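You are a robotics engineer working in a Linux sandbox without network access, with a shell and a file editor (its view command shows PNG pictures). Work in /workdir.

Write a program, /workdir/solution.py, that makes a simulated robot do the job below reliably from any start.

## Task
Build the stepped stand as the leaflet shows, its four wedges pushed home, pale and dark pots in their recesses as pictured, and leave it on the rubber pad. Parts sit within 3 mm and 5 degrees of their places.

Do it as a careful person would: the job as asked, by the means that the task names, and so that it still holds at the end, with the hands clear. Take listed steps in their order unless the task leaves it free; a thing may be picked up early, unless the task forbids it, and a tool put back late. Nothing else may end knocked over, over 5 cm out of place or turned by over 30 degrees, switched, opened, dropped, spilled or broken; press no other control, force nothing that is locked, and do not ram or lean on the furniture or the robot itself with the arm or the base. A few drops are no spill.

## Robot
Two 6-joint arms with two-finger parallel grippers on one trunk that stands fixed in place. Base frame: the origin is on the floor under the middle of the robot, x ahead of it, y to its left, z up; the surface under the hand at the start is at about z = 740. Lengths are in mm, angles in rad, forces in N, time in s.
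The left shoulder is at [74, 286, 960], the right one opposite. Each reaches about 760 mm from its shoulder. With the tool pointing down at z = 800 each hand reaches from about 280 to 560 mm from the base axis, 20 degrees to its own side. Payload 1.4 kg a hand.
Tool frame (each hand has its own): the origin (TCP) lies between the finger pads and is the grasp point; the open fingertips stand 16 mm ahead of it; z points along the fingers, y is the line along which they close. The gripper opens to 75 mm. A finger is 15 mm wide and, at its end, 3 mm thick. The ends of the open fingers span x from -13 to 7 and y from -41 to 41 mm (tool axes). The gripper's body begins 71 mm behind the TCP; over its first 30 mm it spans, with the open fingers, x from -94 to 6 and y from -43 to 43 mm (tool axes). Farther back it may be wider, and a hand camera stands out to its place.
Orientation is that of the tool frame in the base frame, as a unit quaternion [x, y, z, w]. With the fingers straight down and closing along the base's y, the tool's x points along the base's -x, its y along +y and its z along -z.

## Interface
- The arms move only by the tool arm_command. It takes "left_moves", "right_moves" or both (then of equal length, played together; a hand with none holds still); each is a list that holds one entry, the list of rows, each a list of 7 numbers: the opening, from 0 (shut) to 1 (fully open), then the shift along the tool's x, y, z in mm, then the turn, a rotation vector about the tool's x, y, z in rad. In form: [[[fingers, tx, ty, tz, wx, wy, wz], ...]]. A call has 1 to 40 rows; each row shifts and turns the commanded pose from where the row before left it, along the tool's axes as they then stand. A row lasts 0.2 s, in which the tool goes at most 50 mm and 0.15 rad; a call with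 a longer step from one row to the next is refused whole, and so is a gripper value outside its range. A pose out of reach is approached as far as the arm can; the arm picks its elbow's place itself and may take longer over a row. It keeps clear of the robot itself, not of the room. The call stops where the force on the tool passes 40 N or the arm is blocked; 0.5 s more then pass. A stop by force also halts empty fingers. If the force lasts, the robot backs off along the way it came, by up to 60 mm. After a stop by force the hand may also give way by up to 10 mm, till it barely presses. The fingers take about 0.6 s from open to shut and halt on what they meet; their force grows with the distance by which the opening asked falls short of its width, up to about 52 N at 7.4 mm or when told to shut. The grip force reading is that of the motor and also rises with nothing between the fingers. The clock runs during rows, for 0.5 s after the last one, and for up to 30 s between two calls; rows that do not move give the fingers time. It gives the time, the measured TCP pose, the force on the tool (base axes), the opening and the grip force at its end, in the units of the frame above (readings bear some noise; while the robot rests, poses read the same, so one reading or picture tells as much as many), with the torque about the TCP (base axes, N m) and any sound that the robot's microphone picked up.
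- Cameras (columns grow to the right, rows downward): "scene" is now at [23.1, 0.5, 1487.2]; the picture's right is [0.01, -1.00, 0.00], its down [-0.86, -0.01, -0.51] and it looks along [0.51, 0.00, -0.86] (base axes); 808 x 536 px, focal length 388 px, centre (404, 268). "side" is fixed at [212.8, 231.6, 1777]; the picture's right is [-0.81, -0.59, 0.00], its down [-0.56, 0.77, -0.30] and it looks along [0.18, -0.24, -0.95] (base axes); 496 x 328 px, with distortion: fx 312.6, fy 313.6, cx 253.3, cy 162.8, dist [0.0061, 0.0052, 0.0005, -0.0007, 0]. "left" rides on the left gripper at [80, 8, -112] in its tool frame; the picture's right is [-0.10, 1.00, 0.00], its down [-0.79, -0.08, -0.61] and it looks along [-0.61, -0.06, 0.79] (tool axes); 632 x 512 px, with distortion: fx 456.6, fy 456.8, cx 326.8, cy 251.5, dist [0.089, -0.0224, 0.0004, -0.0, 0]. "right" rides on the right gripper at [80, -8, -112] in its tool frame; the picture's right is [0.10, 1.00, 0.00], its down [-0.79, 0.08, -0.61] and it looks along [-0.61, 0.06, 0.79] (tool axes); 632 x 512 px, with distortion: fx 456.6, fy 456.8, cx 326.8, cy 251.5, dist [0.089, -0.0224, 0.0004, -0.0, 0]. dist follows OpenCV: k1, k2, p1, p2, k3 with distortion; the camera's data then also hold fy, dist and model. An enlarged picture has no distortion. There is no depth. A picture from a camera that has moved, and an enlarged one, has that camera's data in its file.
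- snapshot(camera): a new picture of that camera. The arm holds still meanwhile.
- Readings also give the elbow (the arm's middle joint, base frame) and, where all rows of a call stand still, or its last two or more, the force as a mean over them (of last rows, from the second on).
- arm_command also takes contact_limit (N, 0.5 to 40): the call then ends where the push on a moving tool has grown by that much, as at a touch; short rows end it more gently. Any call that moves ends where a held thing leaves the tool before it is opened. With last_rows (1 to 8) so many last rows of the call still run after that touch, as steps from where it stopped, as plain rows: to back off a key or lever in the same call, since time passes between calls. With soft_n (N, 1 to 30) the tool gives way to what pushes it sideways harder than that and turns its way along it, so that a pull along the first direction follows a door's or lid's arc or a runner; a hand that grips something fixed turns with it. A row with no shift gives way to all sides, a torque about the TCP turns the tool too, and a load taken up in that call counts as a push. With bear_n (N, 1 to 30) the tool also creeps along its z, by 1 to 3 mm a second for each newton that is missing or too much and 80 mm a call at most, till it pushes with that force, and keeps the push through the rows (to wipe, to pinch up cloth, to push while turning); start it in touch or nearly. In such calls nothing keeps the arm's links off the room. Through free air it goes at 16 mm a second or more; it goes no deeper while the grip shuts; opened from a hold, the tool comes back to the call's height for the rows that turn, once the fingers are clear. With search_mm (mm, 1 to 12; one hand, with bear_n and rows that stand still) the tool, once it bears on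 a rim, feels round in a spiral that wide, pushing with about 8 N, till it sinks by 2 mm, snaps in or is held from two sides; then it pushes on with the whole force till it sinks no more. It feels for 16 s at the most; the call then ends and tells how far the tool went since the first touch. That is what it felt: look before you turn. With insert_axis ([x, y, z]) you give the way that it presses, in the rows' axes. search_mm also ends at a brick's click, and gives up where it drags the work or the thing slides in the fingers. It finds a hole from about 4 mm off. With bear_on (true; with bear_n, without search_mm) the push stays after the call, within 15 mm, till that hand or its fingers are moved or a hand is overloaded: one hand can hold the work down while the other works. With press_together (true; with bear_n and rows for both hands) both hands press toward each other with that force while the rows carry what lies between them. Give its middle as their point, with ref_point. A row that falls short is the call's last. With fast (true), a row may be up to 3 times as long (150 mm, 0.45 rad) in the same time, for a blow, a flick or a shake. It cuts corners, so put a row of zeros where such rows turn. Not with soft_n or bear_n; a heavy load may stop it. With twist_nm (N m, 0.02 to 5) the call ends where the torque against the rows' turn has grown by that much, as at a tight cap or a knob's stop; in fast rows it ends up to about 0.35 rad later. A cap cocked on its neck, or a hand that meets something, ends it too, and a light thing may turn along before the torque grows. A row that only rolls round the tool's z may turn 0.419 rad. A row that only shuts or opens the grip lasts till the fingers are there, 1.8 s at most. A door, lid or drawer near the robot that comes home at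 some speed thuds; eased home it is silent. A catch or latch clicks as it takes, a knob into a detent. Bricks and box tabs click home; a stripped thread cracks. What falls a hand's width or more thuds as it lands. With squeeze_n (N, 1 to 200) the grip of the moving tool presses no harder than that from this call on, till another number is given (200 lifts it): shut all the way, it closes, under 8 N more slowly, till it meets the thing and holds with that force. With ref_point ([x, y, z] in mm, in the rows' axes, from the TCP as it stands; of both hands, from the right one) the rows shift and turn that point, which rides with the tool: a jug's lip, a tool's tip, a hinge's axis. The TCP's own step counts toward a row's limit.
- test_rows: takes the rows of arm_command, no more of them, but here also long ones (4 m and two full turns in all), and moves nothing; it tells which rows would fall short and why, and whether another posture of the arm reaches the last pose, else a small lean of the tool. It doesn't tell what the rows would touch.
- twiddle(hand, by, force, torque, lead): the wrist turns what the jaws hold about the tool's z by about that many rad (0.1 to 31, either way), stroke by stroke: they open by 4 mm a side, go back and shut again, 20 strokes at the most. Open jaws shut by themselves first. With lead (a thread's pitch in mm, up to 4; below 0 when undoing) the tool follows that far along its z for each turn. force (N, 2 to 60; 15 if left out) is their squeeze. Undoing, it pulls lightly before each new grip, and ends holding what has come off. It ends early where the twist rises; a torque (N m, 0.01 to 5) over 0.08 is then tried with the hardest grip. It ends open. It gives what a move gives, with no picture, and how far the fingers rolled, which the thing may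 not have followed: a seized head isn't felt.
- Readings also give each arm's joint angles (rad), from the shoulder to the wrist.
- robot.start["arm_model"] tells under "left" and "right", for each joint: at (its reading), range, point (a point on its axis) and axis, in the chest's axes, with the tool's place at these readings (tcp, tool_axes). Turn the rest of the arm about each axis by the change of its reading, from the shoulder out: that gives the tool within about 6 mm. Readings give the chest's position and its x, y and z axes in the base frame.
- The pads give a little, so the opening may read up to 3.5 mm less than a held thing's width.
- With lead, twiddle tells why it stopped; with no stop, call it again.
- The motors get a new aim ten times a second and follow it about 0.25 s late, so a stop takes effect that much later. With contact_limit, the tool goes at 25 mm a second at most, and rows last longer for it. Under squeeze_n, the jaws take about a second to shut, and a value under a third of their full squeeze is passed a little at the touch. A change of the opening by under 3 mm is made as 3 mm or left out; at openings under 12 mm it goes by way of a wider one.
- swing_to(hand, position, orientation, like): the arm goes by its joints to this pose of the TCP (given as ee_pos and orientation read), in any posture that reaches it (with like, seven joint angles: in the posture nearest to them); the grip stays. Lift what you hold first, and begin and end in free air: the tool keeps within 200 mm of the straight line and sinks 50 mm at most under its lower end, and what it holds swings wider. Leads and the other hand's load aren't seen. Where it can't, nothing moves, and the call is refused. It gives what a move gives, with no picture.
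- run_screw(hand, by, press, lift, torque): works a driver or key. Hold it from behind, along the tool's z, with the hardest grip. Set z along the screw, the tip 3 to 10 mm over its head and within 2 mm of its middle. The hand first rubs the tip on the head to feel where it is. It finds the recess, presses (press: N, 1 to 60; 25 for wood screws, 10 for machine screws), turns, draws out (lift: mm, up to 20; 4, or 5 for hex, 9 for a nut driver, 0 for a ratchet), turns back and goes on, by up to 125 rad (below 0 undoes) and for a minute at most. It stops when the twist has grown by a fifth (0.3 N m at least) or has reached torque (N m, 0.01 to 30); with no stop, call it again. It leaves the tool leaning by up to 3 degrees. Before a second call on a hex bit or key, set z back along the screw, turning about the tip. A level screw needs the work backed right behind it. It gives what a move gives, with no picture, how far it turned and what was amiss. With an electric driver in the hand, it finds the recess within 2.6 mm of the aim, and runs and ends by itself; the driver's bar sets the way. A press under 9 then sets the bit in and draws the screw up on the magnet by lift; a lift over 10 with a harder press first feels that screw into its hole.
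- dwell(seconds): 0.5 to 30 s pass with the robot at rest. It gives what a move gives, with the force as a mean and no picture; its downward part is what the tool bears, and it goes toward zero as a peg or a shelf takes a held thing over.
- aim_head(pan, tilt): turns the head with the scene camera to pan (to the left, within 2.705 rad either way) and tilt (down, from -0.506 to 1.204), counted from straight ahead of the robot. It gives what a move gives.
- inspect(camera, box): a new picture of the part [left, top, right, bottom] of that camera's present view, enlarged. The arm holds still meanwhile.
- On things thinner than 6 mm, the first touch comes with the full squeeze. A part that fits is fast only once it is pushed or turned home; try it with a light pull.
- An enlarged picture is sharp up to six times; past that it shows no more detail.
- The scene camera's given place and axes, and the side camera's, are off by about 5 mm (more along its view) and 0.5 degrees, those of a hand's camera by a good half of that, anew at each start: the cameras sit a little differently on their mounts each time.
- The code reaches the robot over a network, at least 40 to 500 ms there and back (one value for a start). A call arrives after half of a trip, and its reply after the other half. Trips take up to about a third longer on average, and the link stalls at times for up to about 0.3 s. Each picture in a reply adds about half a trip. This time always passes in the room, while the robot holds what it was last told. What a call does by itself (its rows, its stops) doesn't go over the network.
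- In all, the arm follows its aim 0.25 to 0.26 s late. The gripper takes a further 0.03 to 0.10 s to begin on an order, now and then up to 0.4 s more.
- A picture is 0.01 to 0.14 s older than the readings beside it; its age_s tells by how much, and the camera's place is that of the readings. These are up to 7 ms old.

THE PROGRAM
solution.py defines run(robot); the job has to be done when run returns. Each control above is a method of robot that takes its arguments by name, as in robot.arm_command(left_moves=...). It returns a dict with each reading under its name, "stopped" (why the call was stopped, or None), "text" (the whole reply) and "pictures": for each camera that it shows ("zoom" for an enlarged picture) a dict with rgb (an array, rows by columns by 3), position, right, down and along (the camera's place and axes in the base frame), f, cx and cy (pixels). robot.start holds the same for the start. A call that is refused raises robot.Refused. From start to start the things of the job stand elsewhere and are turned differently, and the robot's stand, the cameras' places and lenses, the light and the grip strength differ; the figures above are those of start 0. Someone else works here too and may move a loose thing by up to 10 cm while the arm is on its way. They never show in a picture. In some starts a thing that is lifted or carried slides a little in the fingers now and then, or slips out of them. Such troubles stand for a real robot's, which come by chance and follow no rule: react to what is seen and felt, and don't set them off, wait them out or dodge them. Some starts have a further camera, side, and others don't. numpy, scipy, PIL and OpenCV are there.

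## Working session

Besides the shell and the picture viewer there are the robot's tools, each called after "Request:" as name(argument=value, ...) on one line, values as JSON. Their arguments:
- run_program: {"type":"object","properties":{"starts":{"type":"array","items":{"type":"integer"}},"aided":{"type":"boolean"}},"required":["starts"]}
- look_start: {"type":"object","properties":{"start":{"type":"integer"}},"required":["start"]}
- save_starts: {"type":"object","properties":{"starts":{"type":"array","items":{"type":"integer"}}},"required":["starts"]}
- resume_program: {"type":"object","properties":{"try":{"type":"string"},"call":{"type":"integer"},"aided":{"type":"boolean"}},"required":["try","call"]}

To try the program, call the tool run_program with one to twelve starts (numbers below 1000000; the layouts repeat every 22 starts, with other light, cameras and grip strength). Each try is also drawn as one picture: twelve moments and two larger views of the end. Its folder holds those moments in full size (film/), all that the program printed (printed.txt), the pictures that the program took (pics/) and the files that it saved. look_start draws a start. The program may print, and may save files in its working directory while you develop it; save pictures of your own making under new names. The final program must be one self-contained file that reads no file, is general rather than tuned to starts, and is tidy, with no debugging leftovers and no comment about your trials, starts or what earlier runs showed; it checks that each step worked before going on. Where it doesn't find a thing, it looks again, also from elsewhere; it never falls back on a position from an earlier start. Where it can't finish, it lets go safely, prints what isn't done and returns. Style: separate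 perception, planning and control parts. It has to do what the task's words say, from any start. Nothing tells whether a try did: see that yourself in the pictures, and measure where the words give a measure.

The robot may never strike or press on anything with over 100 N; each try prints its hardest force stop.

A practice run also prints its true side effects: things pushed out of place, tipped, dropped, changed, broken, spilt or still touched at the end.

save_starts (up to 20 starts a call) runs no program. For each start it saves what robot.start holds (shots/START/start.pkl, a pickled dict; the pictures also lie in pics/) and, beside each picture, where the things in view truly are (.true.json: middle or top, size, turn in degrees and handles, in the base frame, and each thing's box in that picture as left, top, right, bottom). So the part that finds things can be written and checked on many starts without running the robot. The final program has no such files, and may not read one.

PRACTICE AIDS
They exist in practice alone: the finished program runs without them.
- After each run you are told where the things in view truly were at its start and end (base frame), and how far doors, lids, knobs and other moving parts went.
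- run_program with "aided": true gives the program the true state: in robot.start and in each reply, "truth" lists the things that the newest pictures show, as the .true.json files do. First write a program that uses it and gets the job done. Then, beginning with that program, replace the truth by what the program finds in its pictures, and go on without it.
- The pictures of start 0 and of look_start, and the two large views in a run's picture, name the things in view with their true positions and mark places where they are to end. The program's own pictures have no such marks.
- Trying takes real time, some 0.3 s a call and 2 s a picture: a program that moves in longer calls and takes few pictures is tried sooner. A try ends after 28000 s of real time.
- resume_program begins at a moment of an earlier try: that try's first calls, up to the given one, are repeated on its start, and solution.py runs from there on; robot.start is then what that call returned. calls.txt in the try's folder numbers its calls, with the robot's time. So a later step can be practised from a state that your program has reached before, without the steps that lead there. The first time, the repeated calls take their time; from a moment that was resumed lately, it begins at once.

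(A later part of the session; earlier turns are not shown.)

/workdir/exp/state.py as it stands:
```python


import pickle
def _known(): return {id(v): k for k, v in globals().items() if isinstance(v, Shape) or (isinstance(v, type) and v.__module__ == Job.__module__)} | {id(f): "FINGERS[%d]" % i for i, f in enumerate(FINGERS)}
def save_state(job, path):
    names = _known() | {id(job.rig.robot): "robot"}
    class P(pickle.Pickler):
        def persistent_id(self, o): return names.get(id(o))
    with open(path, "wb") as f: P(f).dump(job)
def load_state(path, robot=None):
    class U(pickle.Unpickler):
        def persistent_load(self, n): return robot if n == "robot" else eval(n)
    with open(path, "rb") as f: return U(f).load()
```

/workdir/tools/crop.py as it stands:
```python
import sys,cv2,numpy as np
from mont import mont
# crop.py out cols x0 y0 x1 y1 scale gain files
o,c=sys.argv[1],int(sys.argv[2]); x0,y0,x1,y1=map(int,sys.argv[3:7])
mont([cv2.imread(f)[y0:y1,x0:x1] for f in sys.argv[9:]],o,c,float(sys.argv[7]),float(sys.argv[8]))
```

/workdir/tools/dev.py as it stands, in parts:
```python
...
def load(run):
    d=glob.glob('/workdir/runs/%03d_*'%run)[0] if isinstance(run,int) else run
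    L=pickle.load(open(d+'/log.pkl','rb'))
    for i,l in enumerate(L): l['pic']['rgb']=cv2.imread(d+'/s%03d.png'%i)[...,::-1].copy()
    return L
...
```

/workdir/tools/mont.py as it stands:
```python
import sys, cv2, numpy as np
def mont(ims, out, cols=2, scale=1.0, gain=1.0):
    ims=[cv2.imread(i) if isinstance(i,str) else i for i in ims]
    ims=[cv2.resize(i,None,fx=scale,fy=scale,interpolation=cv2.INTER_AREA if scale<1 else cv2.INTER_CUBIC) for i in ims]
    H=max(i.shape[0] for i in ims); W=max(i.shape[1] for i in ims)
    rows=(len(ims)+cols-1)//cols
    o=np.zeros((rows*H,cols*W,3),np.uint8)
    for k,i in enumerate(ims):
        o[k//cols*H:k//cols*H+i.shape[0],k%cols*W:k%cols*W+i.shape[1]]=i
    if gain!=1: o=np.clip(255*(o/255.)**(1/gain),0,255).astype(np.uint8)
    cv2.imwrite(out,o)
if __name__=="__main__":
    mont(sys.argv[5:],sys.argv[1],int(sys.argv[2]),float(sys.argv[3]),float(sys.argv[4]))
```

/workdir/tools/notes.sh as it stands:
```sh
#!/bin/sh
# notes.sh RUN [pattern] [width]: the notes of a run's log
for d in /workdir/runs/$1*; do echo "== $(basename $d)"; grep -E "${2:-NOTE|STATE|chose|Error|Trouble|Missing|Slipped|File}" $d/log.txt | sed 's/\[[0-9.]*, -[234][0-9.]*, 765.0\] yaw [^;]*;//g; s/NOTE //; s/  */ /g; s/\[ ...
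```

```bash
cd /workdir; tools/notes.sh 035_start0 'NOTE|STATE|chose|Error|Trouble|stop|Stop|thud|ound|left the' 130 | grep -v 'drive ' | tail -22; tools/notes.sh 035_start13 'NOTE|STATE|chose|Error|Trouble|stop|Stop|thud|ound|left the' 150 | tail -24
```

```text
[54 92s] chose (array([0. , 0. , -4.5]), 'lean 30', 'merit -0.0') 0.0s
[54 92s] chose None 0.0s
[54 92s] chose None 0.0s
[54 92s] chose (array([0. , 0. , -4.5]), 'lean 30', 'merit -0.0') 0.0s
[70 120s] line [-0.6 -0. -1.1] -1.92
[73 124s] line [0.4 -0. -0.5] -1.33
[81 136s] driven 23.51 [464.0, 0.0, 766.0] yaw -90.0 tilt 4 z [752.0, 780.0]; [631.0, 211.0, 746.0] yaw -91.0 tilt 0 z [740.0, 752
[82 140s] home [59.1 -38.8 29.5] [-1.8 1.5 -1.2]
[85 142s] lowered [60.2 -37.5 31. ] [0.1 -0.7 0.6]
[88 148s] STATE g -64.50 step 4
[88 148s] chose None 0.0s
[88 148s] chose None 0.0s
[88 148s] chose None 0.0s
[88 148s] chose (array([0. , 0. , -4.5]), 'lean 31', 'merit -13.5') 0.0s
[88 148s] chose (array([34.4, 0. , -3. ]), 'lean 35', 'merit -7.0') 0.0s
[104 175s] chose (array([0. , 0. , -4.5]), 'lean 31', 'merit -13.5') 0.0s
[118 201s] l 21 at [446.3 155. 852.3] miss [-106.6 -98.7 -72.6] F [-0.5 -0.1 0.2] o 0.00 stopped in row 9 (left hand): the held th
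[118 201s] LOST stretcher [447.8 147.4 837.2] [-2.6 -4.4 0.5] [465.0, -21.0, 763.0] yaw -90.0 tilt 6 z [744.0, 783.0]; [607.0, 214
[135 211s] find stretcher False [447.8 147.4 746. ] [0. 0. 0.6]
 stopped = self.play(poses + [A] * 2)
 raise Trouble("the %s is not to be found" % part.name)
<run_path>.Trouble: the stretcher is not to be found
[70 113s] r 3 at [376.4 -281.9 846.8] miss [-1.2 -0.6 -0.7] F [1.3 -0.3 0. ] o 30.00 stops so far: 1, the hardest at 49 N
[71 114s] r 3 at [375.1 -282. 846.2] miss [0.1 -0.5 -0.1] F [0.7 0.4 0.1] o 30.00 stops so far: 1, the hardest at 49 N
[72 116s] r 3 at [374.2 -282.5 842.8] miss [1. -0. 0.7] F [-0.5 0. 0.8] o 30.00 stops so far: 1, the hardest at 49 N
[73 118s] r 3 at [374.6 -282.7 842.7] miss [0.5 0.2 0.9] F [-0.9 0.4 0.5] o 30.00 stops so far: 1, the hardest at 49 N
[74 119s] r 3 at [374.7 -281.6 842.7] miss [0.5 -0.9 0.8] F [-0.1 0. -0.6] o 30.00 stops so far: 1, the hardest at 49 N
[75 121s] r 3 at [375. -282.7 842.8] miss [0.2 0.3 0.7] F [0. -0.4 0.3] o 30.00 stops so far: 1, the hardest at 49 N
[76 122s] r 1 at [375. -282.9 842.9] miss [0.2 0.4 0.7] F [-0.2 -0.1 0.3] o 11.60 stops so far: 1, the hardest at 49 N
[77 124s] r 6 at [374.6 -282.5 872.3] miss [0.4 -0.4 0.6] F [0. 0. -2.3] o 11.60 stops so far: 1, the hardest at 49 N
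[79 128s] r 9 at [322.9 -201.6 854.9] miss [5.3 -1.5 1.5] F [-0.1 -0.4 -1.2] o 11.60 stops so far: 1, the hardest at 49 N
[82 132s] r 4 at [321.4 -199.8 842.4] miss [6.4 -3.3 2.4] F [-0.1 1.1 -0.4] o 11.60 stops so far: 1, the hardest at 49 N
[83 133s] r 3 at [325.2 -203.3 842.6] miss [2.6 0.2 2.1] F [-0.5 0.2 -1.3] o 11.60 stops so far: 1, the hardest at 49 N
[84 135s] r 3 at [328.7 -203.2 845.1] miss [-0.8 0.1 -0.3] F [-0.1 1.2 -1.6] o 11.60 stops so far: 1, the hardest at 49 N
[85 137s] r 3 at [328.2 -203.4 845.3] miss [-0.4 0.3 -0.5] F [0.6 0.7 -1.7] o 11.60 stops so far: 1, the hardest at 49 N
[86 139s] r 6 at [324.9 -203.9 841. ] miss [2.9 0.8 -2.2] F [-3.7 -0.9 6.8] o 11.60 stops so far: 1, the hardest at 49 N
[86 139s] STATE g 59.50 step 3
[86 139s] chose (array([0. , 0. , -4.5]), 'lean 30', 'merit -0.0') 0.0s
[86 139s] chose (array([0. , 0. , -4.5]), 'lean 30', 'merit -0.0') 0.0s
[86 139s] chose (array([0. , 0. , -4.5]), 'lean 30', 'merit -0.0') 0.0s
[87 141s] l 31 at [269.9 -59.3 1004.1] miss [234. 224.4 -201.2] F [-1.2 -0.2 -0.1] o 46.00 left hand out of reach, approached as far as the arm can: r
[88 141s] LOST stretcher [503.9 158.7 746. ] [0. -0. 0.2] [503.0, 162.0, 746.0] yaw -89.0 tilt 0 z [740.0, 752.0]; [570.0, 178.0, 746.0] yaw -92.0 til
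[89 142s] l 32 at [270.4 -60.2 1004. ] miss [29.6 460.2 -4. ] F [-0.2 2. -0.8] o 46.00 left hand out of reach, approached as far as the arm can: row 1
[102 142s] find stretcher False [503.9 158.7 746. ] [0. -0. 0.2]
 raise Trouble("the %s is not to be found" % part.name)
<run_path>.Trouble: the stretcher is not to be found
```

```bash
cd /workdir && tools/notes.sh 035_start5 'NOTE|STATE|chose|Error|Trouble|stop|Stop|thud|ound|left the' 130 | grep -v 'drive \|line ' | tail -32 | cut -c1-140; tools/notes.sh 035_start3 'NOTE|STATE|Error|Trouble|stop|Stop|thud|ound|left the' 110 | sed -n '/second_board/,$p' | head -30
```

```text
[128 197s] driven -0.74 [412.0, -64.0, 763.0] yaw -90.0 tilt 6 z [744.0, 782.0]; [286.0, -23.0, 762.0] yaw -89.0 tilt 4 z [748.0, 
[144 219s] driven 25.14 [412.0, -64.0, 763.0] yaw -90.0 tilt 6 z [744.0, 782.0]; [287.0, -49.0, 767.0] yaw -89.0 tilt 3 z [753.0, 
[145 223s] home [-64.1 -38.6 29.8] [0.2 3.8 1.5]
[148 225s] lowered [-64.2 -37.8 31. ] [-0.9 2.9 4.2]
[151 230s] STATE g step 5
[155 240s] chose (array([28., 0., 88.]), 'lean 35', 'merit -0.8') 0.0s
[176 280s] chose (array([28., 0., 88.]), 'lean 35', 'merit -0.8') 0.0s
[187 296s] chose (array([28., 0., 88.]), 'lean 35', 'merit -0.8') 0.0s
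[198 310s] tilt [2.4 0. 1.4] [352. -152. 744.2] [281.6 55.5 760.7] [408.5 63.4 760.6] [-5.6 -1. 0.4] [-5.6 -0.9 -0.5]
[201 314s] tilt [6.8 0.1 1.7] [352.3 -152.8 744.5] [282.5 56.3 771.9] [407.9 64.1 776.8] [-6.9 -1.2 -0.1] [-5.8 -1.3 -0.6]
[231 353s] driven 12.46 [355.0, -172.0, 847.0] yaw 4.0 tilt 95 z [744.0, 949.0]; [342.0, 50.0, 847.0] yaw 4.0 tilt 91 z [744.0, 94
[234 363s] home [-4.4 217.6 13.6] [9.5 0. -1. ] [-4.2 5.2 5.9]
[235 366s] home [-5.5 218.7 14.5] [10.4 0.6 -0.5] [-5. 4.4 6.5]
[236 370s] home [-5.7 219. 14.7] [11. 0.6 -0.6] [-4.2 5.2 6.5]
[245 387s] stand [343. -56.1 744. ] [-0. -0. 3.2] (np.int64(1171), 0.21299766343980098)
[245 387s] board [-0.2 -88.3 -0. ] [-0.2 -0. -0.4] (np.int64(363), 0.18413758517523268)
[245 387s] board [-0. 86.6 0. ] [-0.9 0. -0.3] (np.int64(329), 0.09196291438014681)
[245 387s] stretcher [-63.9 1.6 27. ] [0. -1.5 -1.1] (np.int64(254), 0.2258505761965043)
[245 387s] stretcher [58.8 -1.9 27. ] [-0. -1. 2.4] (np.int64(225), 0.39652730106010425)
[246 387s] stand [342.8 -56.1 744. ] [-0. -0. 3.4] (np.int64(1180), 0.21332981542280294)
[246 387s] board [-0.2 -88.3 -0. ] [-0.2 -0. -0.5] (np.int64(362), 0.18407581000275358)
[246 387s] board [-0. 86.4 0. ] [-0.8 0. -0.3] (np.int64(331), 0.10553512677495613)
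[246 387s] stretcher [-64. 1.7 27. ] [0. -1.6 -1.1] (np.int64(254), 0.22179700795526777)
[246 387s] stretcher [58.8 -1.9 27. ] [-0. -1. 2.6] (np.int64(233), 0.38407988249239566)
[246 387s] STATE g step 6
[250 387s] STATE g -1 0 step 7
[251 387s] chose None 0.1s
[251 387s] chose None 0.1s
[251 387s] chose None 0.1s
[251 387s] chose None 0.0s
 raise Trouble("the %s can't be brought to its place" % part.name)
<run_path>.Trouble: the wedge can't be brought to its place
```

```bash
cd /workdir && grep -n "" runs/035_start13/log.txt | sed -n '/warm_up/,/\[68 /p' | cut -d: -f2- | grep -v '^\[[0-9]* [0-9]*s\] >\|took' | sed 's/  */ /g; s/\[ /[/g' | cut -c1-190 | head -60; grep -m1 "^\[87 .* l 31" runs/035_start13/log.txt | cut -c100-700
```

```text
[28 30s] route [[296.0, 117.0, 874.0]] 0.0s
[29 47s] l 20 at [269.7 -52.1 1008.1] miss [25.9 168.8 -134.1] F [-0.3 1.3 -0.3] o 14.00 left hand out of reach, approached as far as the arm can: row 1 (row 1: joint 4 at its end (1 is at t
[30 47s] fit 33 0.1s 223/0.57 | hand 0/0.00 d[-1.2 7.6 1.6] [-2.4 0.5 0.4]
[30 47s] fit 34 0.1s 223/0.57 | hand 0/0.00 d[-1.2 7.6 1.6] [-2.4 0.5 0.4]
[30 47s] route [[336.0, 97.0, 854.0]] 0.0s
[31 49s] l 26 at [270.4 -45.7 1006.6] miss [65.2 142.4 -152.6] F [0.2 1. -1.9] o 14.00 left hand out of reach, approached as far as the arm can: row 1 (row 1: joint 4 at its end (1 is at the
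[32 49s] fit 35 0.0s 239/0.58 | hand 0/0.00 d[0.3 0. -0.1] [0.1 -0.1 -0.1]
[32 49s] fit 36 0.0s 239/0.58 | hand 0/0.00 d[0.3 0. -0.1] [0.1 -0.1 -0.1]
[32 49s] route [[300.0, 400.0, 1000.0]] 0.0s
[33 51s] l 30 at [268.4 -44.1 1005.3] miss [31.6 444.1 -5.3] F [-0.5 0. -0.2] o 14.00 left hand out of reach, approached as far as the arm can: row 1 (row 1: joint 4 at its end (1 is at the 
[33 51s] route [[316.0, -233.0, 994.0]] 0.0s
[34 55s] r 12 at [315.1 -234.3 993.3] miss [0.6 0.9 0.7] F [-0.4 -0.1 -0.7] o 14.00
[35 55s] fit 37 0.2s 666/0.74 | hand 0/0.00 d[1.7 -6.5 -0.7] [1.6 0.9 -3. ]
[35 55s] fit 38 0.2s 666/0.74 | hand 0/0.00 d[1.7 -6.5 -0.7] [1.6 0.9 -3. ]
[35 55s] route [[316.0, -183.0, 944.0]] 0.0s
[36 57s] r 6 at [315.8 -194.6 955.9] miss [-0.1 11.2 -11.9] F [1. 0.5 0.3] o 14.00 right hand out of reach, approached as far as the arm can: row 3 (row 3: the arm would meet the other arm; 
[37 57s] fit 39 0.1s 546/0.66 | hand 0/0.00 d[0.4 -0.3 0.8] [0.1 -0. -0.3]
[37 57s] fit 40 0.1s 546/0.66 | hand 0/0.00 d[0.4 -0.3 0.8] [0.1 -0. -0.3]
[37 57s] STATE g step 2
[37 57s] chose (array([28., 0., 88.]), 'lean 35', 'merit -0.8') 0.0s
[37 57s] route [[370.0, -282.0, 894.0]] 0.0s
[38 61s] r 8 at [367.5 -292.9 902.2] miss [2.8 10.8 -8.3] F [-0.2 -0.5 0.8] o 30.00
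[39 61s] fit 41 0.1s 437/0.76 | hand 0/0.00 d[-1.2 2.6 1.3] [-0.3 0.1 0.3]; board 155/0.79 d[-0. -0.2 -0. ] [-0.1 0. 0.3]
[39 61s] fit 42 0.1s 436/0.76 | hand 0/0.00 d[-1.2 2.6 1.4] [-0.3 0.1 0.3]; board 154/0.79 d[-0.1 -0.3 -0.1] [-0.1 0.1 0.3]
[40 64s] r 6 at [373.2 -292.9 883.7] miss [-2.8 10.8 -18.8] F [-1. -1. 5.5] o 30.00
[41 65s] r 3 at [373.7 -288.3 882.3] miss [-3.3 6.1 -17.4] F [-2.6 -2.4 11.7] o 30.00
[42 67s] r 3 at [375.4 -286.4 882. ] miss [-5. 4.3 -17.1] F [-5.5 -1.8 12.4] o 29.60
[43 68s] r 3 at [377.4 -284.7 881.6] miss [-7. 2.6 -16.6] F [-5.9 -1.9 16.2] o 29.60
[44 68s] fit 43 0.1s 411/0.67 | hand 0/0.00 d[-1.9 -0.6 -0.4] [-0. -0.2 0.3]; board 101/0.29 d[0.2 -0.2 -0. ] [0.5 0. 0. ]
[44 68s] fit 44 0.2s 472/0.78 | hand 0/0.00 d[-1.9 -0.6 -0.3] [-0. -0.2 0.3]; board 143/0.80 d[5.9 -0.5 0.2] [-4.5 -0.2 -0. ]
[45 72s] r 6 at [378.1 -282.7 879.6] miss [-2.1 8.1 -28.3] F [-16.2 -3.6 31.5] o 29.60
[46 73s] r 3 at [378.2 -281.7 879.5] miss [-2.3 7.2 -28.2] F [-15.8 -3.2 31.4] o 29.20
[47 75s] r 3 at [378.4 -280.9 879.3] miss [-2.4 6.4 -27.9] F [-15.4 -3.9 30.6] o 29.20
[48 76s] r 3 at [378.6 -280.6 879.3] miss [-2.7 6. -28. ] F [-14.9 -4.4 30.3] o 29.20
[49 78s] r 5 at [379. -280.2 879.1] miss [-3. 5.7 -30.2] F [-16.8 -4.3 32.5] o 29.20
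[50 80s] r 3 at [379. -280.2 878.8] miss [-3. 5.6 -29.9] F [-16.3 -4.6 32.4] o 29.20
[51 82s] r 3 at [379. -280.1 878.8] miss [-3. 5.6 -29.9] F [-15.1 -4.5 31.1] o 29.20
[52 83s] r 3 at [379.3 -280.2 878.9] miss [-3.3 5.6 -30. ] F [-15.2 -5.1 30.2] o 29.20
[53 84s] r 1 at [389.6 -274.9 888. ] miss [-13.6 0.3 -39.1] F [-1.4 -0.4 4.1] o 4.00 stops so far: 1, the hardest at 49 N stopped in row 1 (right hand): the force on the tool passed its limi
[54 86s] r 1 at [385.3 -273.6 884.3] miss [-9.3 -0.9 -35.4] F [0. -1.2 0.5] o 30.00 stops so far: 1, the hardest at 49 N
[55 88s] r 7 at [377.8 -271.1 919.1] miss [7.5 -2.6 10.2] F [0.3 -0.7 -0.2] o 30.00 stops so far: 1, the hardest at 49 N
[55 88s] NOTE LOST board [355.4 -282.9 745.2] [-4.6 -0.1 0.1] [354.0, -271.0, 848.0] yaw 0.0 tilt 85 z [745.0, 951.0]; [350.0, -331.0, 847.0] yaw 0.0 tilt 90 z [745.0, 950.0];
[55 88s] route [[300.0, 400.0, 1000.0]] 0.0s
[56 89s] l 29 at [270.2 -53.5 1005.3] miss [29.8 453.5 -5.3] F [-1.5 1.8 0.2] o 14.00 left hand out of reach, approached as far as the arm can: row 1 (row 1: joint 4 at its end (1 is at the 
[56 89s] route [[290.0, -453.0, 1015.0]] 0.0s
[57 93s] r 12 at [288.2 -451.5 1007.7] miss [1.8 -1.8 7.3] F [-0.8 0.2 -0.2] o 30.00 stops so far: 1, the hardest at 49 N
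[61 93s] fit 45 0.1s 5/0.62 5/0.29 8/0.25 | board 18/0.39 d[-1.9 1.4 -0. ] [0. -0. -0.6]
[61 93s] fit 46 0.2s 259/0.69 153/0.65 223/0.71 | board 855/0.69 d[0.1 0.3 0. ] [0. 0. 0.1]
[61 93s] NOTE find board True [354.8 -284.5 740. ] [0. 0. 0.1]
[61 93s] chose (array([28., 0., 88.]), 'lean 40', 'merit -1.5') 0.0s
[61 93s] route [[375.0, -284.0, 888.0]] 0.0s
[62 101s] r 12 at [367. -283.2 879.5] miss [8. -1.3 8.9] F [0.4 -0.1 0.8] o 30.00 stops so far: 1, the hardest at 49 N
[63 101s] fit 47 0.1s 404/0.67 | hand 0/0.00 d[1. 0.4 0.6] [-0.2 0.1 0. ]; board 125/0.61 d[-1.2 2.1 0. ] [0.2 -0. -0.1]
[63 101s] fit 48 0.2s 405/0.68 | hand 0/0.00 d[1. 0.4 0.7] [-0.2 0.1 0. ]; board 126/0.62 d[-1.2 2.3 0.2] [0.2 -0.1 -0.2]
[64 104s] r 5 at [364.9 -279.8 851.7] miss [8.9 -2.9 7.8] F [-0.3 -0.4 0.5] o 30.00 stops so far: 1, the hardest at 49 N
[65 106s] r 3 at [370.5 -281.3 856.9] miss [3.3 -1.4 2.6] F [1.1 0.9 -0.8] o 30.00 stops so far: 1, the hardest at 49 N
[66 107s] r 3 at [372.8 -283.3 859. ] miss [0.9 0.6 0.5] F [0.1 0.7 -0.3] o 30.00 stops so far: 1, the hardest at 49 N
[67 107s] fit 49 0.1s 438/0.67 | hand 0/0.00 d[0.8 0.1 0.6] [-0.1 0.2 0.2]; board 129/0.55 d[1.4 0.5 0. ] [0.1 -0. -0.3]
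[67 107s] fit 50 0.2s 439/0.68 | hand 0/0.00 d[0.7 0.1 0.6] [-0.1 0.2 0.2]; board 130/0.60 d[2.5 0.7 0.2] [0.2 -0.1 -0.3]
[68 110s] r 4 at [373.1 -283.4 844.6] miss [2.1 0.9 1.5] F [-1.1 0.7 0. ] o 30.00 stops so far: 1, the hardest at 49 N
eft hand out of reach, approached as far as the arm can: row 1 (row 1: joint 4 at its end (1 is at the shoulder); short by 43.0 mm and 0.017 rad) stops so far: 1, the hardest at 49 N
```

```bash
cd /workdir && grep -E "^\[[0-9]+ [0-9]+s\]   [lr] " runs/035_start13/log.txt | head -14 | sed 's/  */ /g; s/\[ /[/g' | cut -c1-330; python3 - <<'E'
import pickle,numpy as np
np.set_printoptions(precision=2,suppress=True,linewidth=200)
for st in range(20):
    s=pickle.load(open('/workdir/shots/%d/start.pkl'%st,'rb'))
    print(st,s['left_ee_pos'],s['right_ee_pos'],np.array(s['left_joint angles'])[[0,1,3,4]],np.array(s['right_joint angles'])[[0,1,3,4]])
E
```

```text
[1 2s] l 24 at [270.9 -39.7 1008.6] miss [29.1 439.7 6.4] F [3.2 -4.4 1.6] o 75.20 left hand out of reach, approached as far as the arm can: row 3 (row 3: joint 4 at its end (1 is at the shoulder); short by 7.0 mm and 0.017 rad)
[2 4s] r 10 at [299.6 -360.5 1015.5] miss [0.4 0.5 -0.5] F [2. 0.2 -0.2] o 75.20
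[5 8s] l 27 at [270.7 -43.3 1010.6] miss [129.3 373.3 39.4] F [-0.4 1.1 -0.3] o 75.20 left hand out of reach, approached as far as the arm can: row 1 (row 1: joint 4 at its end (1 is at the shoulder); short by 39.0 mm and 0.017 rad)
[6 9s] l 1 at [270.7 -43.3 1010.7] miss [129.3 373.3 39.3] F [-1.3 1.6 0.2] o 75.20
[8 11s] l 1 at [270.6 -43.7 1009.8] miss [129.4 373.7 40.2] F [-1.2 0.2 -1.6] o 40.80
[10 13s] l 1 at [269.6 -43.4 1008.3] miss [130.4 373.4 41.7] F [0.4 0.2 -0.2] o 14.00
[12 15s] l 28 at [269.3 -46. 1010.1] miss [30.7 446. -10.1] F [-0.4 1. -2.6] o 14.00 left hand out of reach, approached as far as the arm can: row 1 (row 1: joint 4 at its end (1 is at the shoulder); short by 41.0 mm and 0.105 rad)
[13 19s] r 13 at [399.7 -402.1 1050.6] miss [0.3 -1.3 -0.6] F [0.5 0. -0.1] o 75.20
[14 20s] r 1 at [399.7 -402.1 1050.6] miss [0.3 -1.3 -0.6] F [0.4 -0.3 0.2] o 75.20
[16 22s] r 1 at [399. -402.6 1049.6] miss [1. -0.7 0.4] F [-0.5 -0.1 -1.8] o 40.80
[18 24s] r 1 at [399.4 -403. 1049.7] miss [0.6 -0.3 0.3] F [0.2 0.4 -0.1] o 14.00
[20 28s] r 13 at [290. -453.4 1013.7] miss [-0. 0.1 1.3] F [-0.8 1. -0.4] o 14.00
[29 47s] l 20 at [269.7 -52.1 1008.1] miss [25.9 168.8 -134.1] F [-0.3 1.3 -0.3] o 14.00 left hand out of reach, approached as far as the arm can: row 1 (row 1: joint 4 at its end (1 is at the shoulder); short by 39.0 mm and 0.017 rad)
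[31 49s] l 26 at [270.4 -45.7 1006.6] miss [65.2 142.4 -152.6] F [0.2 1. -1.9] o 14.00 left hand out of reach, approached as far as the arm can: row 1 (row 1: joint 4 at its end (1 is at the shoulder); short by 42.0 mm and 0.0 rad)
0 [270.3, 44.2, 954.7] [330.0, -217.2, 991.1] [0.79 0.34 1.53 1.27] [0.26 0.2  1.56 1.38]
1 [272.5, 7.7, 955.2] [360.1, -349.4, 953.6] [0.85 0.45 1.36 1.32] [-0.14  0.3   1.59  1.26]
2 [307.3, 375.3, 953.5] [296.5, -261.0, 954.1] [-0.25  0.12  1.81  1.22] [0.14 0.05 1.88 1.22]
3 [271.9, -4.7, 974.3] [264.0, -292.1, 1015.0] [0.87 0.51 1.2  1.44] [ 0.03 -0.08  1.76  1.46]
4 [292.4, 414.3, 952.7] [310.1, -241.8, 1001.6] [-0.39  0.1   1.83  1.21] [0.19 0.12 1.62 1.42]
5 [306.3, 377.8, 951.3] [293.1, -316.6, 1025.8] [-0.26  0.12  1.82  1.21] [-0.06  0.04  1.61  1.5 ]
6 [269.8, 39.2, 954.6] [293.7, -263.1, 1004.4] [0.8  0.35 1.51 1.28] [0.13 0.04 1.7  1.42]
7 [300.6, 392.3, 952.0] [283.4, -274.0, 954.1] [-0.31  0.11  1.82  1.21] [ 0.09 -0.    1.93  1.22]
8 [298.2, 401.8, 952.4] [311.7, -241.8, 1012.4] [-0.34  0.11  1.82  1.21] [0.19 0.12 1.57 1.45]
9 [273.8, 4.5, 954.9] [312.1, -339.3, 954.2] [0.85 0.47 1.35 1.32] [-0.13  0.1   1.82  1.22]
10 [274.2, -4.1, 954.8] [330.8, -299.7, 953.8] [0.87 0.49 1.31 1.33] [0.   0.16 1.76 1.22]
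11 [272.1, 25.5, 954.7] [314.4, -239.0, 978.6] [0.82 0.4  1.45 1.29] [0.2  0.12 1.7  1.32]
12 [272.6, 22.8, 954.3] [346.1, -391.3, 953.7] [0.83 0.41 1.43 1.3 ] [-0.27  0.27  1.62  1.25]
13 [270.1, -38.9, 955.5] [322.8, -436.7, 954.1] [0.93 0.61 1.13 1.4 ] [-0.42  0.25  1.65  1.24]
14 [273.4, -3.7, 954.9] [305.8, -402.2, 954.1] [0.87 0.49 1.31 1.33] [-0.34  0.14  1.78  1.22]
15 [272.1, 27.8, 954.9] [307.6, -248.0, 984.7] [0.82 0.39 1.46 1.29] [0.17 0.09 1.71 1.34]
16 [273.1, 10.3, 983.3] [336.6, -321.2, 988.5] [0.85 0.45 1.25 1.43] [-0.07  0.18  1.59  1.36]
17 [271.5, 8.6, 980.8] [270.5, -329.2, 954.2] [0.85 0.46 1.26 1.42] [-0.11 -0.06  1.98  1.21]
18 [263.4, 72.4, 992.2] [324.9, -224.4, 980.3] [0.74 0.24 1.5  1.39] [0.24 0.17 1.63 1.33]
19 [309.8, 366.1, 953.8] [275.4, -283.5, 954.0] [-0.21  0.12  1.8   1.22] [ 0.07 -0.04  1.97  1.22]
```

```bash
cd /workdir && sed -n '/NOTE tilt \[ *6/,/NOTE home/p' runs/035_start5/log.txt | grep -v '^\[[0-9]* [0-9]*s\] >\|took' | grep 'NOTE\|fit' | sed 's/  */ /g; s/\[ /[/g; s/NOTE //' | cut -c1-230 | awk '!/fit/ || NR%2==0' | head -34; echo; tools/notes.sh 035_start3 'NOTE|STATE' 190 | sed -n '/step 5/,$p' | grep -v 'drive [03]\.00' | head -20
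```

```text
[201 314s] tilt [6.8 0.1 1.7] [352.3 -152.8 744.5] [282.5 56.3 771.9] [407.9 64.1 776.8] [-6.9 -1.2 -0.1] [-5.8 -1.3 -0.6]
[203 314s] fit 106 0.4s 540/0.76 1163/0.86 | hand 243/0.82 d[1.2 -0.1 0.1] [-0.1 -0.4 0.2]; board 243/0.82 d[-2.2 -0.6 -0.1] [-0.5 0.6 0.1]; stretcher 269/0.83 d[0. 0. 0.] [0. 0. -0.]; stretcher 329/0.82 d[-0.3 0.2 0.8] [0.2 0. -0
[210 325s] fit 108 0.4s 511/0.72 1006/0.88 | hand 146/0.84 d[-0.3 0.5 -0.1] [0. 0.1 0.2]; board 146/0.84 d[-2.1 0.4 0.7] [0.2 1.3 -0. ]; stretcher 261/0.96 d[0.2 -0. 0.1] [0. 0. -0.]; stretcher 310/0.80 d[0.3 0. -0.1] [0.1 0.1 -0.
[210 325s] line [-0.5 -0. 0.9] -2.32
[213 328s] fit 111 0.4s 489/0.73 1007/0.88 | hand 136/0.87 d[-0.6 -0.1 0.4] [-0.1 0. -0. ]; board 136/0.87 d[-2.1 0.3 0.7] [0.2 1. -0. ]; stretcher 261/0.97 d[-0.1 -0.1 0.3] [0.2 0.1 0. ]; stretcher 309/0.81 d[0.1 0.2 -0.1] [0.1 0
[213 328s] line [-0.8 -0. 2. ] -2.17
[216 332s] fit 112 0.4s 482/0.72 996/0.89 | hand 129/0.85 d[-0.2 -0.1 -0. ] [0. 0. 0.1]; board 129/0.85 d[-1.9 0.1 0.6] [0. 1.1 -0.1]; stretcher 260/0.97 d[0. -0. 0.] [0. 0. -0.]; stretcher 309/0.80 d[-0. 0.1 0.1] [0.1 0. 0. ]
[216 332s] line [-0.5 -0. 1.3] -2.37
[219 336s] fit 115 0.5s 464/0.71 982/0.88 | hand 120/0.81 d[0.3 0. 0.1] [0. 0. 0.1]; board 120/0.81 d[-2.8 0.1 0.9] [0. 1.4 -0.1]; stretcher 261/0.97 d[-0.1 -0. 0.4] [0.2 0.1 0.1]; stretcher 296/0.79 d[0.2 1.2 -0.2] [0.1 -0.1 0.1]
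[219 336s] line [-0.7 -0. 1.5] -2.90
[222 340s] fit 116 0.4s 449/0.71 964/0.88 | hand 119/0.82 d[-0.3 -0.1 -0.4] [-0. -0.1 0. ]; board 119/0.82 d[-1.8 0.1 0.4] [0.1 0.8 0. ]; stretcher 260/0.96 d[0. 0. 0.] [0. 0. -0.]; stretcher 290/0.80 d[0.1 0.1 -0.1] [0. -0. 0.]
[222 340s] line [-0.6 -0. 0.8] -2.37
[223 343s] drive 0.00 1.04 [-0.2 -0. -0.1] [-0.8 1.9 1.8]
[224 345s] drive 0.00 0.91 [-0.5 -0. -0.5] [-0.3 1.8 0.1]
[225 346s] drive 3.00 7.40 [-3.9 -0.3 -2.5] [1.8 2.4 1. ]
[226 348s] drive 3.00 8.69 [-3.7 -0.2 -2.9] [0.8 4.8 1.6]
[227 350s] drive 6.00 17.26 [-6.4 -0.4 -3.4] [-0.9 6.9 0.1]
[228 352s] drive 6.00 17.94 [-6.6 -0.4 -3.9] [-0.6 7.9 0.5]
[231 353s] fit 119 0.5s 453/0.57 1007/0.72 | hand 105/0.82 d[0.3 0.3 0.1] [-0. 0.1 0.3]; board 105/0.82 d[-4.1 0.2 1.1] [-0. 2.1 -0.4]; stretcher 243/0.78 d[-2.5 1.2 -0. ] [-0.5 0. 1.7]; stretcher 266/0.56 d[-5.1 -1.1 2.1] [-0.3 0
[231 353s] driven 12.46 [355.0, -172.0, 847.0] yaw 4.0 tilt 95 z [744.0, 949.0]; [342.0, 50.0, 847.0] yaw 4.0 tilt 91 z [744.0, 949.0];
[234 363s] home [-4.4 217.6 13.6] [9.5 0. -1. ] [-4.2 5.2 5.9]

[141 208s] STATE g step 5
[187 282s] tilt [2.7 0. -0.2] [297.8 -208.7 744.8] [234.4 -0. 760.1] [356.7 0.2 762.9] [-6.4 -1. 0.1] [-5.3 -1. 0.6]
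[190 286s] tilt [7.1 0. 0. ] [297.8 -209.3 745.2] [234.6 -2.6 773.7] [356.6 -2.2 778.5] [-6.9 -1.2 -0.1] [-5.6 -1.1 0.4]
[198 294s] line [-1.4 -0. 0.1] -3.59
[201 297s] line [-1.5 -0. 0.7] -2.64
[204 301s] line [-1.5 -0. 0.8] -2.30
[207 304s] line [-1.7 -0. 0.6] -2.58
[214 314s] driven -0.29 [305.0, -215.0, 846.0] yaw 1.0 tilt 97 z [744.0, 949.0]; [300.0, 9.0, 850.0] yaw 1.0 tilt 91 z [744.0, 956.0];
[221 322s] line [-1.7 -0. -0.3] -0.20
[224 326s] line [-1.7 -0. -0.2] -0.14
[227 329s] line [-1.8 -0. 0. ] -0.19
[230 332s] line [-2.2 -0. 0.2] 0.15
[233 336s] line [-1.7 -0. 0.1] 0.22
[239 343s] driven 0.82 [305.0, -216.0, 846.0] yaw 1.0 tilt 97 z [744.0, 949.0]; [300.0, 8.0, 851.0] yaw 0.0 tilt 91 z [744.0, 957.0];
[245 351s] line [-0. 0. -1.6] -4.33
[248 354s] line [-0.7 -0. -0.3] -3.09
[254 361s] driven -0.17 [305.0, -216.0, 846.0] yaw 1.0 tilt 97 z [744.0, 949.0]; [301.0, 9.0, 852.0] yaw 1.0 tilt 91 z [744.0, 959.0];
[261 370s] line [0.8 0. 1.8] -1.65
[264 373s] line [0.3 0. 2.3] -1.05
[267 376s] line [0.6 0. 1.6] -0.60
```

```bash
cd /workdir && grep -E "^\[(11[2-8]) " runs/035_start0/log.txt | sed 's/  */ /g; s/\[ /[/g' | cut -c1-330; cat > tools/tr.py <<'E'
"""tr.py RUN word from to: the true poses of things whose name holds the word, where they change"""
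import pickle,sys,glob
d=glob.glob('/workdir/runs/%s*'%sys.argv[1])[0]; last={}
a,b=map(int,sys.argv[3:5]) if len(sys.argv)>3 else (0,9999)
for call,t,cam,tr,arms in pickle.load(open(d+'/truths.pkl','rb')):
    tr=tr.get('things',tr) if isinstance(tr,dict) else tr or []
    s=' | '.join('%s y%s t%s z%s'%([int(v) for v in x['centre']],int(x['yaw']),x.get('tilt'),[int(v) for v in x['foot_top_z']]) for x in tr if sys.argv[2] in x['name'])
    if a<=call<=b and s and s!=last.get(cam): print(call,cam,s)
    last[cam]=s
E
python3 tools/tr.py 035_start5 stretcher 185 204 | grep scene; python3 tools/tr.py 035_start3 stretcher 180 196 | grep scene; ls runs/035_start0/pics | tail -22 | grep png | tr '\n' ' '
```

```text
[112 189s] l 3 at [604.2 219.6 764.4] miss [-0.1 1.3 -0.2] F [-0.1 -0.1 0.6] o 46.00
[113 190s] l 3 at [604. 219.6 760.7] miss [0.2 1.3 0.9] F [-0.5 0. 1.1] o 46.00
[114 192s] l 3 at [604.1 220.6 761.1] miss [0.1 0.2 0.6] F [2.9 -0.7 0.9] o 46.00
[115 193s] l 1 at [604.3 221.9 762.5] miss [-0.1 -1. -0.9] F [-1.1 -0.7 -1.6] o 30.90
[116 195s] l 6 at [603.5 222.6 785.6] miss [0.7 -0.7 1.9] F [-0.5 -0.2 -0.4] o 30.90
[117 195s] fit 70 0.1s 384/0.85 | hand 148/0.91 d[-0. 0.2 -0.2] [0.1 -0.1 0. ]; stretcher 148/0.91 d[-0. 0.5 1.1] [0.4 0.5 -0.7]
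[117 195s] fit 71 0.1s 385/0.86 | hand 149/0.94 d[-0. 0.2 -0.2] [0.1 -0.1 0. ]; stretcher 149/0.94 d[-0.1 1.8 1.1] [0.3 2.2 -0.7]
[117 195s] took calm 70
[117 195s] > route 
[117 195s] > route 
[117 195s] route [[425.0, 145.0, 864.0], [340.0, 56.0, 780.0]] 0.1s
[117 195s] route [[425.0, 145.0, 864.0], [340.0, 56.0, 780.0]] 2.2s
[118 201s] l 21 at [446.3 155. 852.3] miss [-106.6 -98.7 -72.6] F [-0.5 -0.1 0.2] o 0.00 stopped in row 9 (left hand): the held thing left the tool; the commanded pose is now the measured one
[118 201s] NOTE LOST stretcher [447.8 147.4 837.2] [-2.6 -4.4 0.5] [465.0, -21.0, 763.0] yaw -90.0 tilt 6 z [744.0, 783.0]; [607.0, 214.0, 770.0] yaw -92.0 tilt 4 z [762.0, 777.0];
[118 201s] > recover stretcher
198 scene [412, -65, 768] y-89 t3 z[755, 781] | [287, -69, 768] y-89 t3 z[756, 781]
201 scene [411, -68, 775] y-89 t1 z[766, 784] | [286, -73, 775] y-88 t1 z[766, 785]
187 scene [363, -117, 769] y-89 t3 z[757, 781] | [240, -117, 769] y-90 t3 z[757, 781]
190 scene [363, -119, 776] y-89 t2 z[766, 785] | [239, -120, 776] y-89 t2 z[766, 785]
151_zoom.png 152_zoom.png 153_zoom.png 154_zoom.png 155_zoom.png 156_zoom.png 157_zoom.png 158_zoom.png 160_zoom.png 161_zoom.png 162_zoom.png 
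```

```bash
cd /workdir && ls runs/035_start0/film; python3 tools/crop.py /tmp/a.png 3 200 90 520 330 1.5 1.3 $(ls runs/035_start0/film/*.png | tail -3)
```

```text
00_0s.png
01_16s.png
02_27s.png
03_50s.png
04_68s.png
05_86s.png
06_99s.png
07_121s.png
08_142s.png
09_172s.png
10_193s.png
11_216s.png
```

View /tmp/a.png

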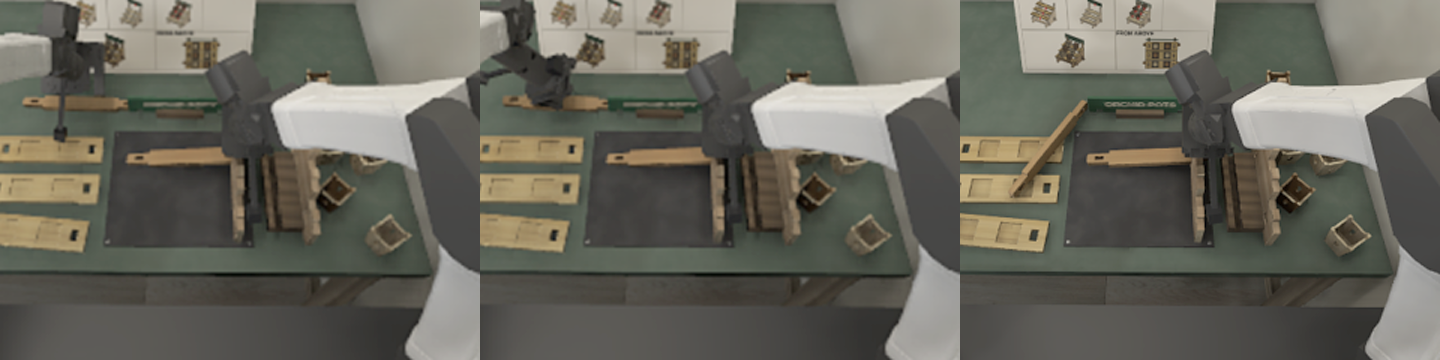

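```bash
cd /workdir && wc -l src/*.py exp/state.py exp/debug.py && ls runs 2>/dev/null | tail -5; ls
```

```text
   73 src/a_geom.py
  145 src/b_kin.py
  212 src/c_shapes.py
  269 src/d_vision.py
   61 src/e_find.py
  181 src/f_eyes.py
  130 src/g_plan.py
  166 src/h_arm.py
  219 src/i_hands.py
  490 src/j_job.py
   13 exp/state.py
   95 exp/debug.py
 2054 total
034_start6
035_start0
035_start13
035_start3
035_start5
exp
pics
runs
shots
solution.py
src
start0
tools
```

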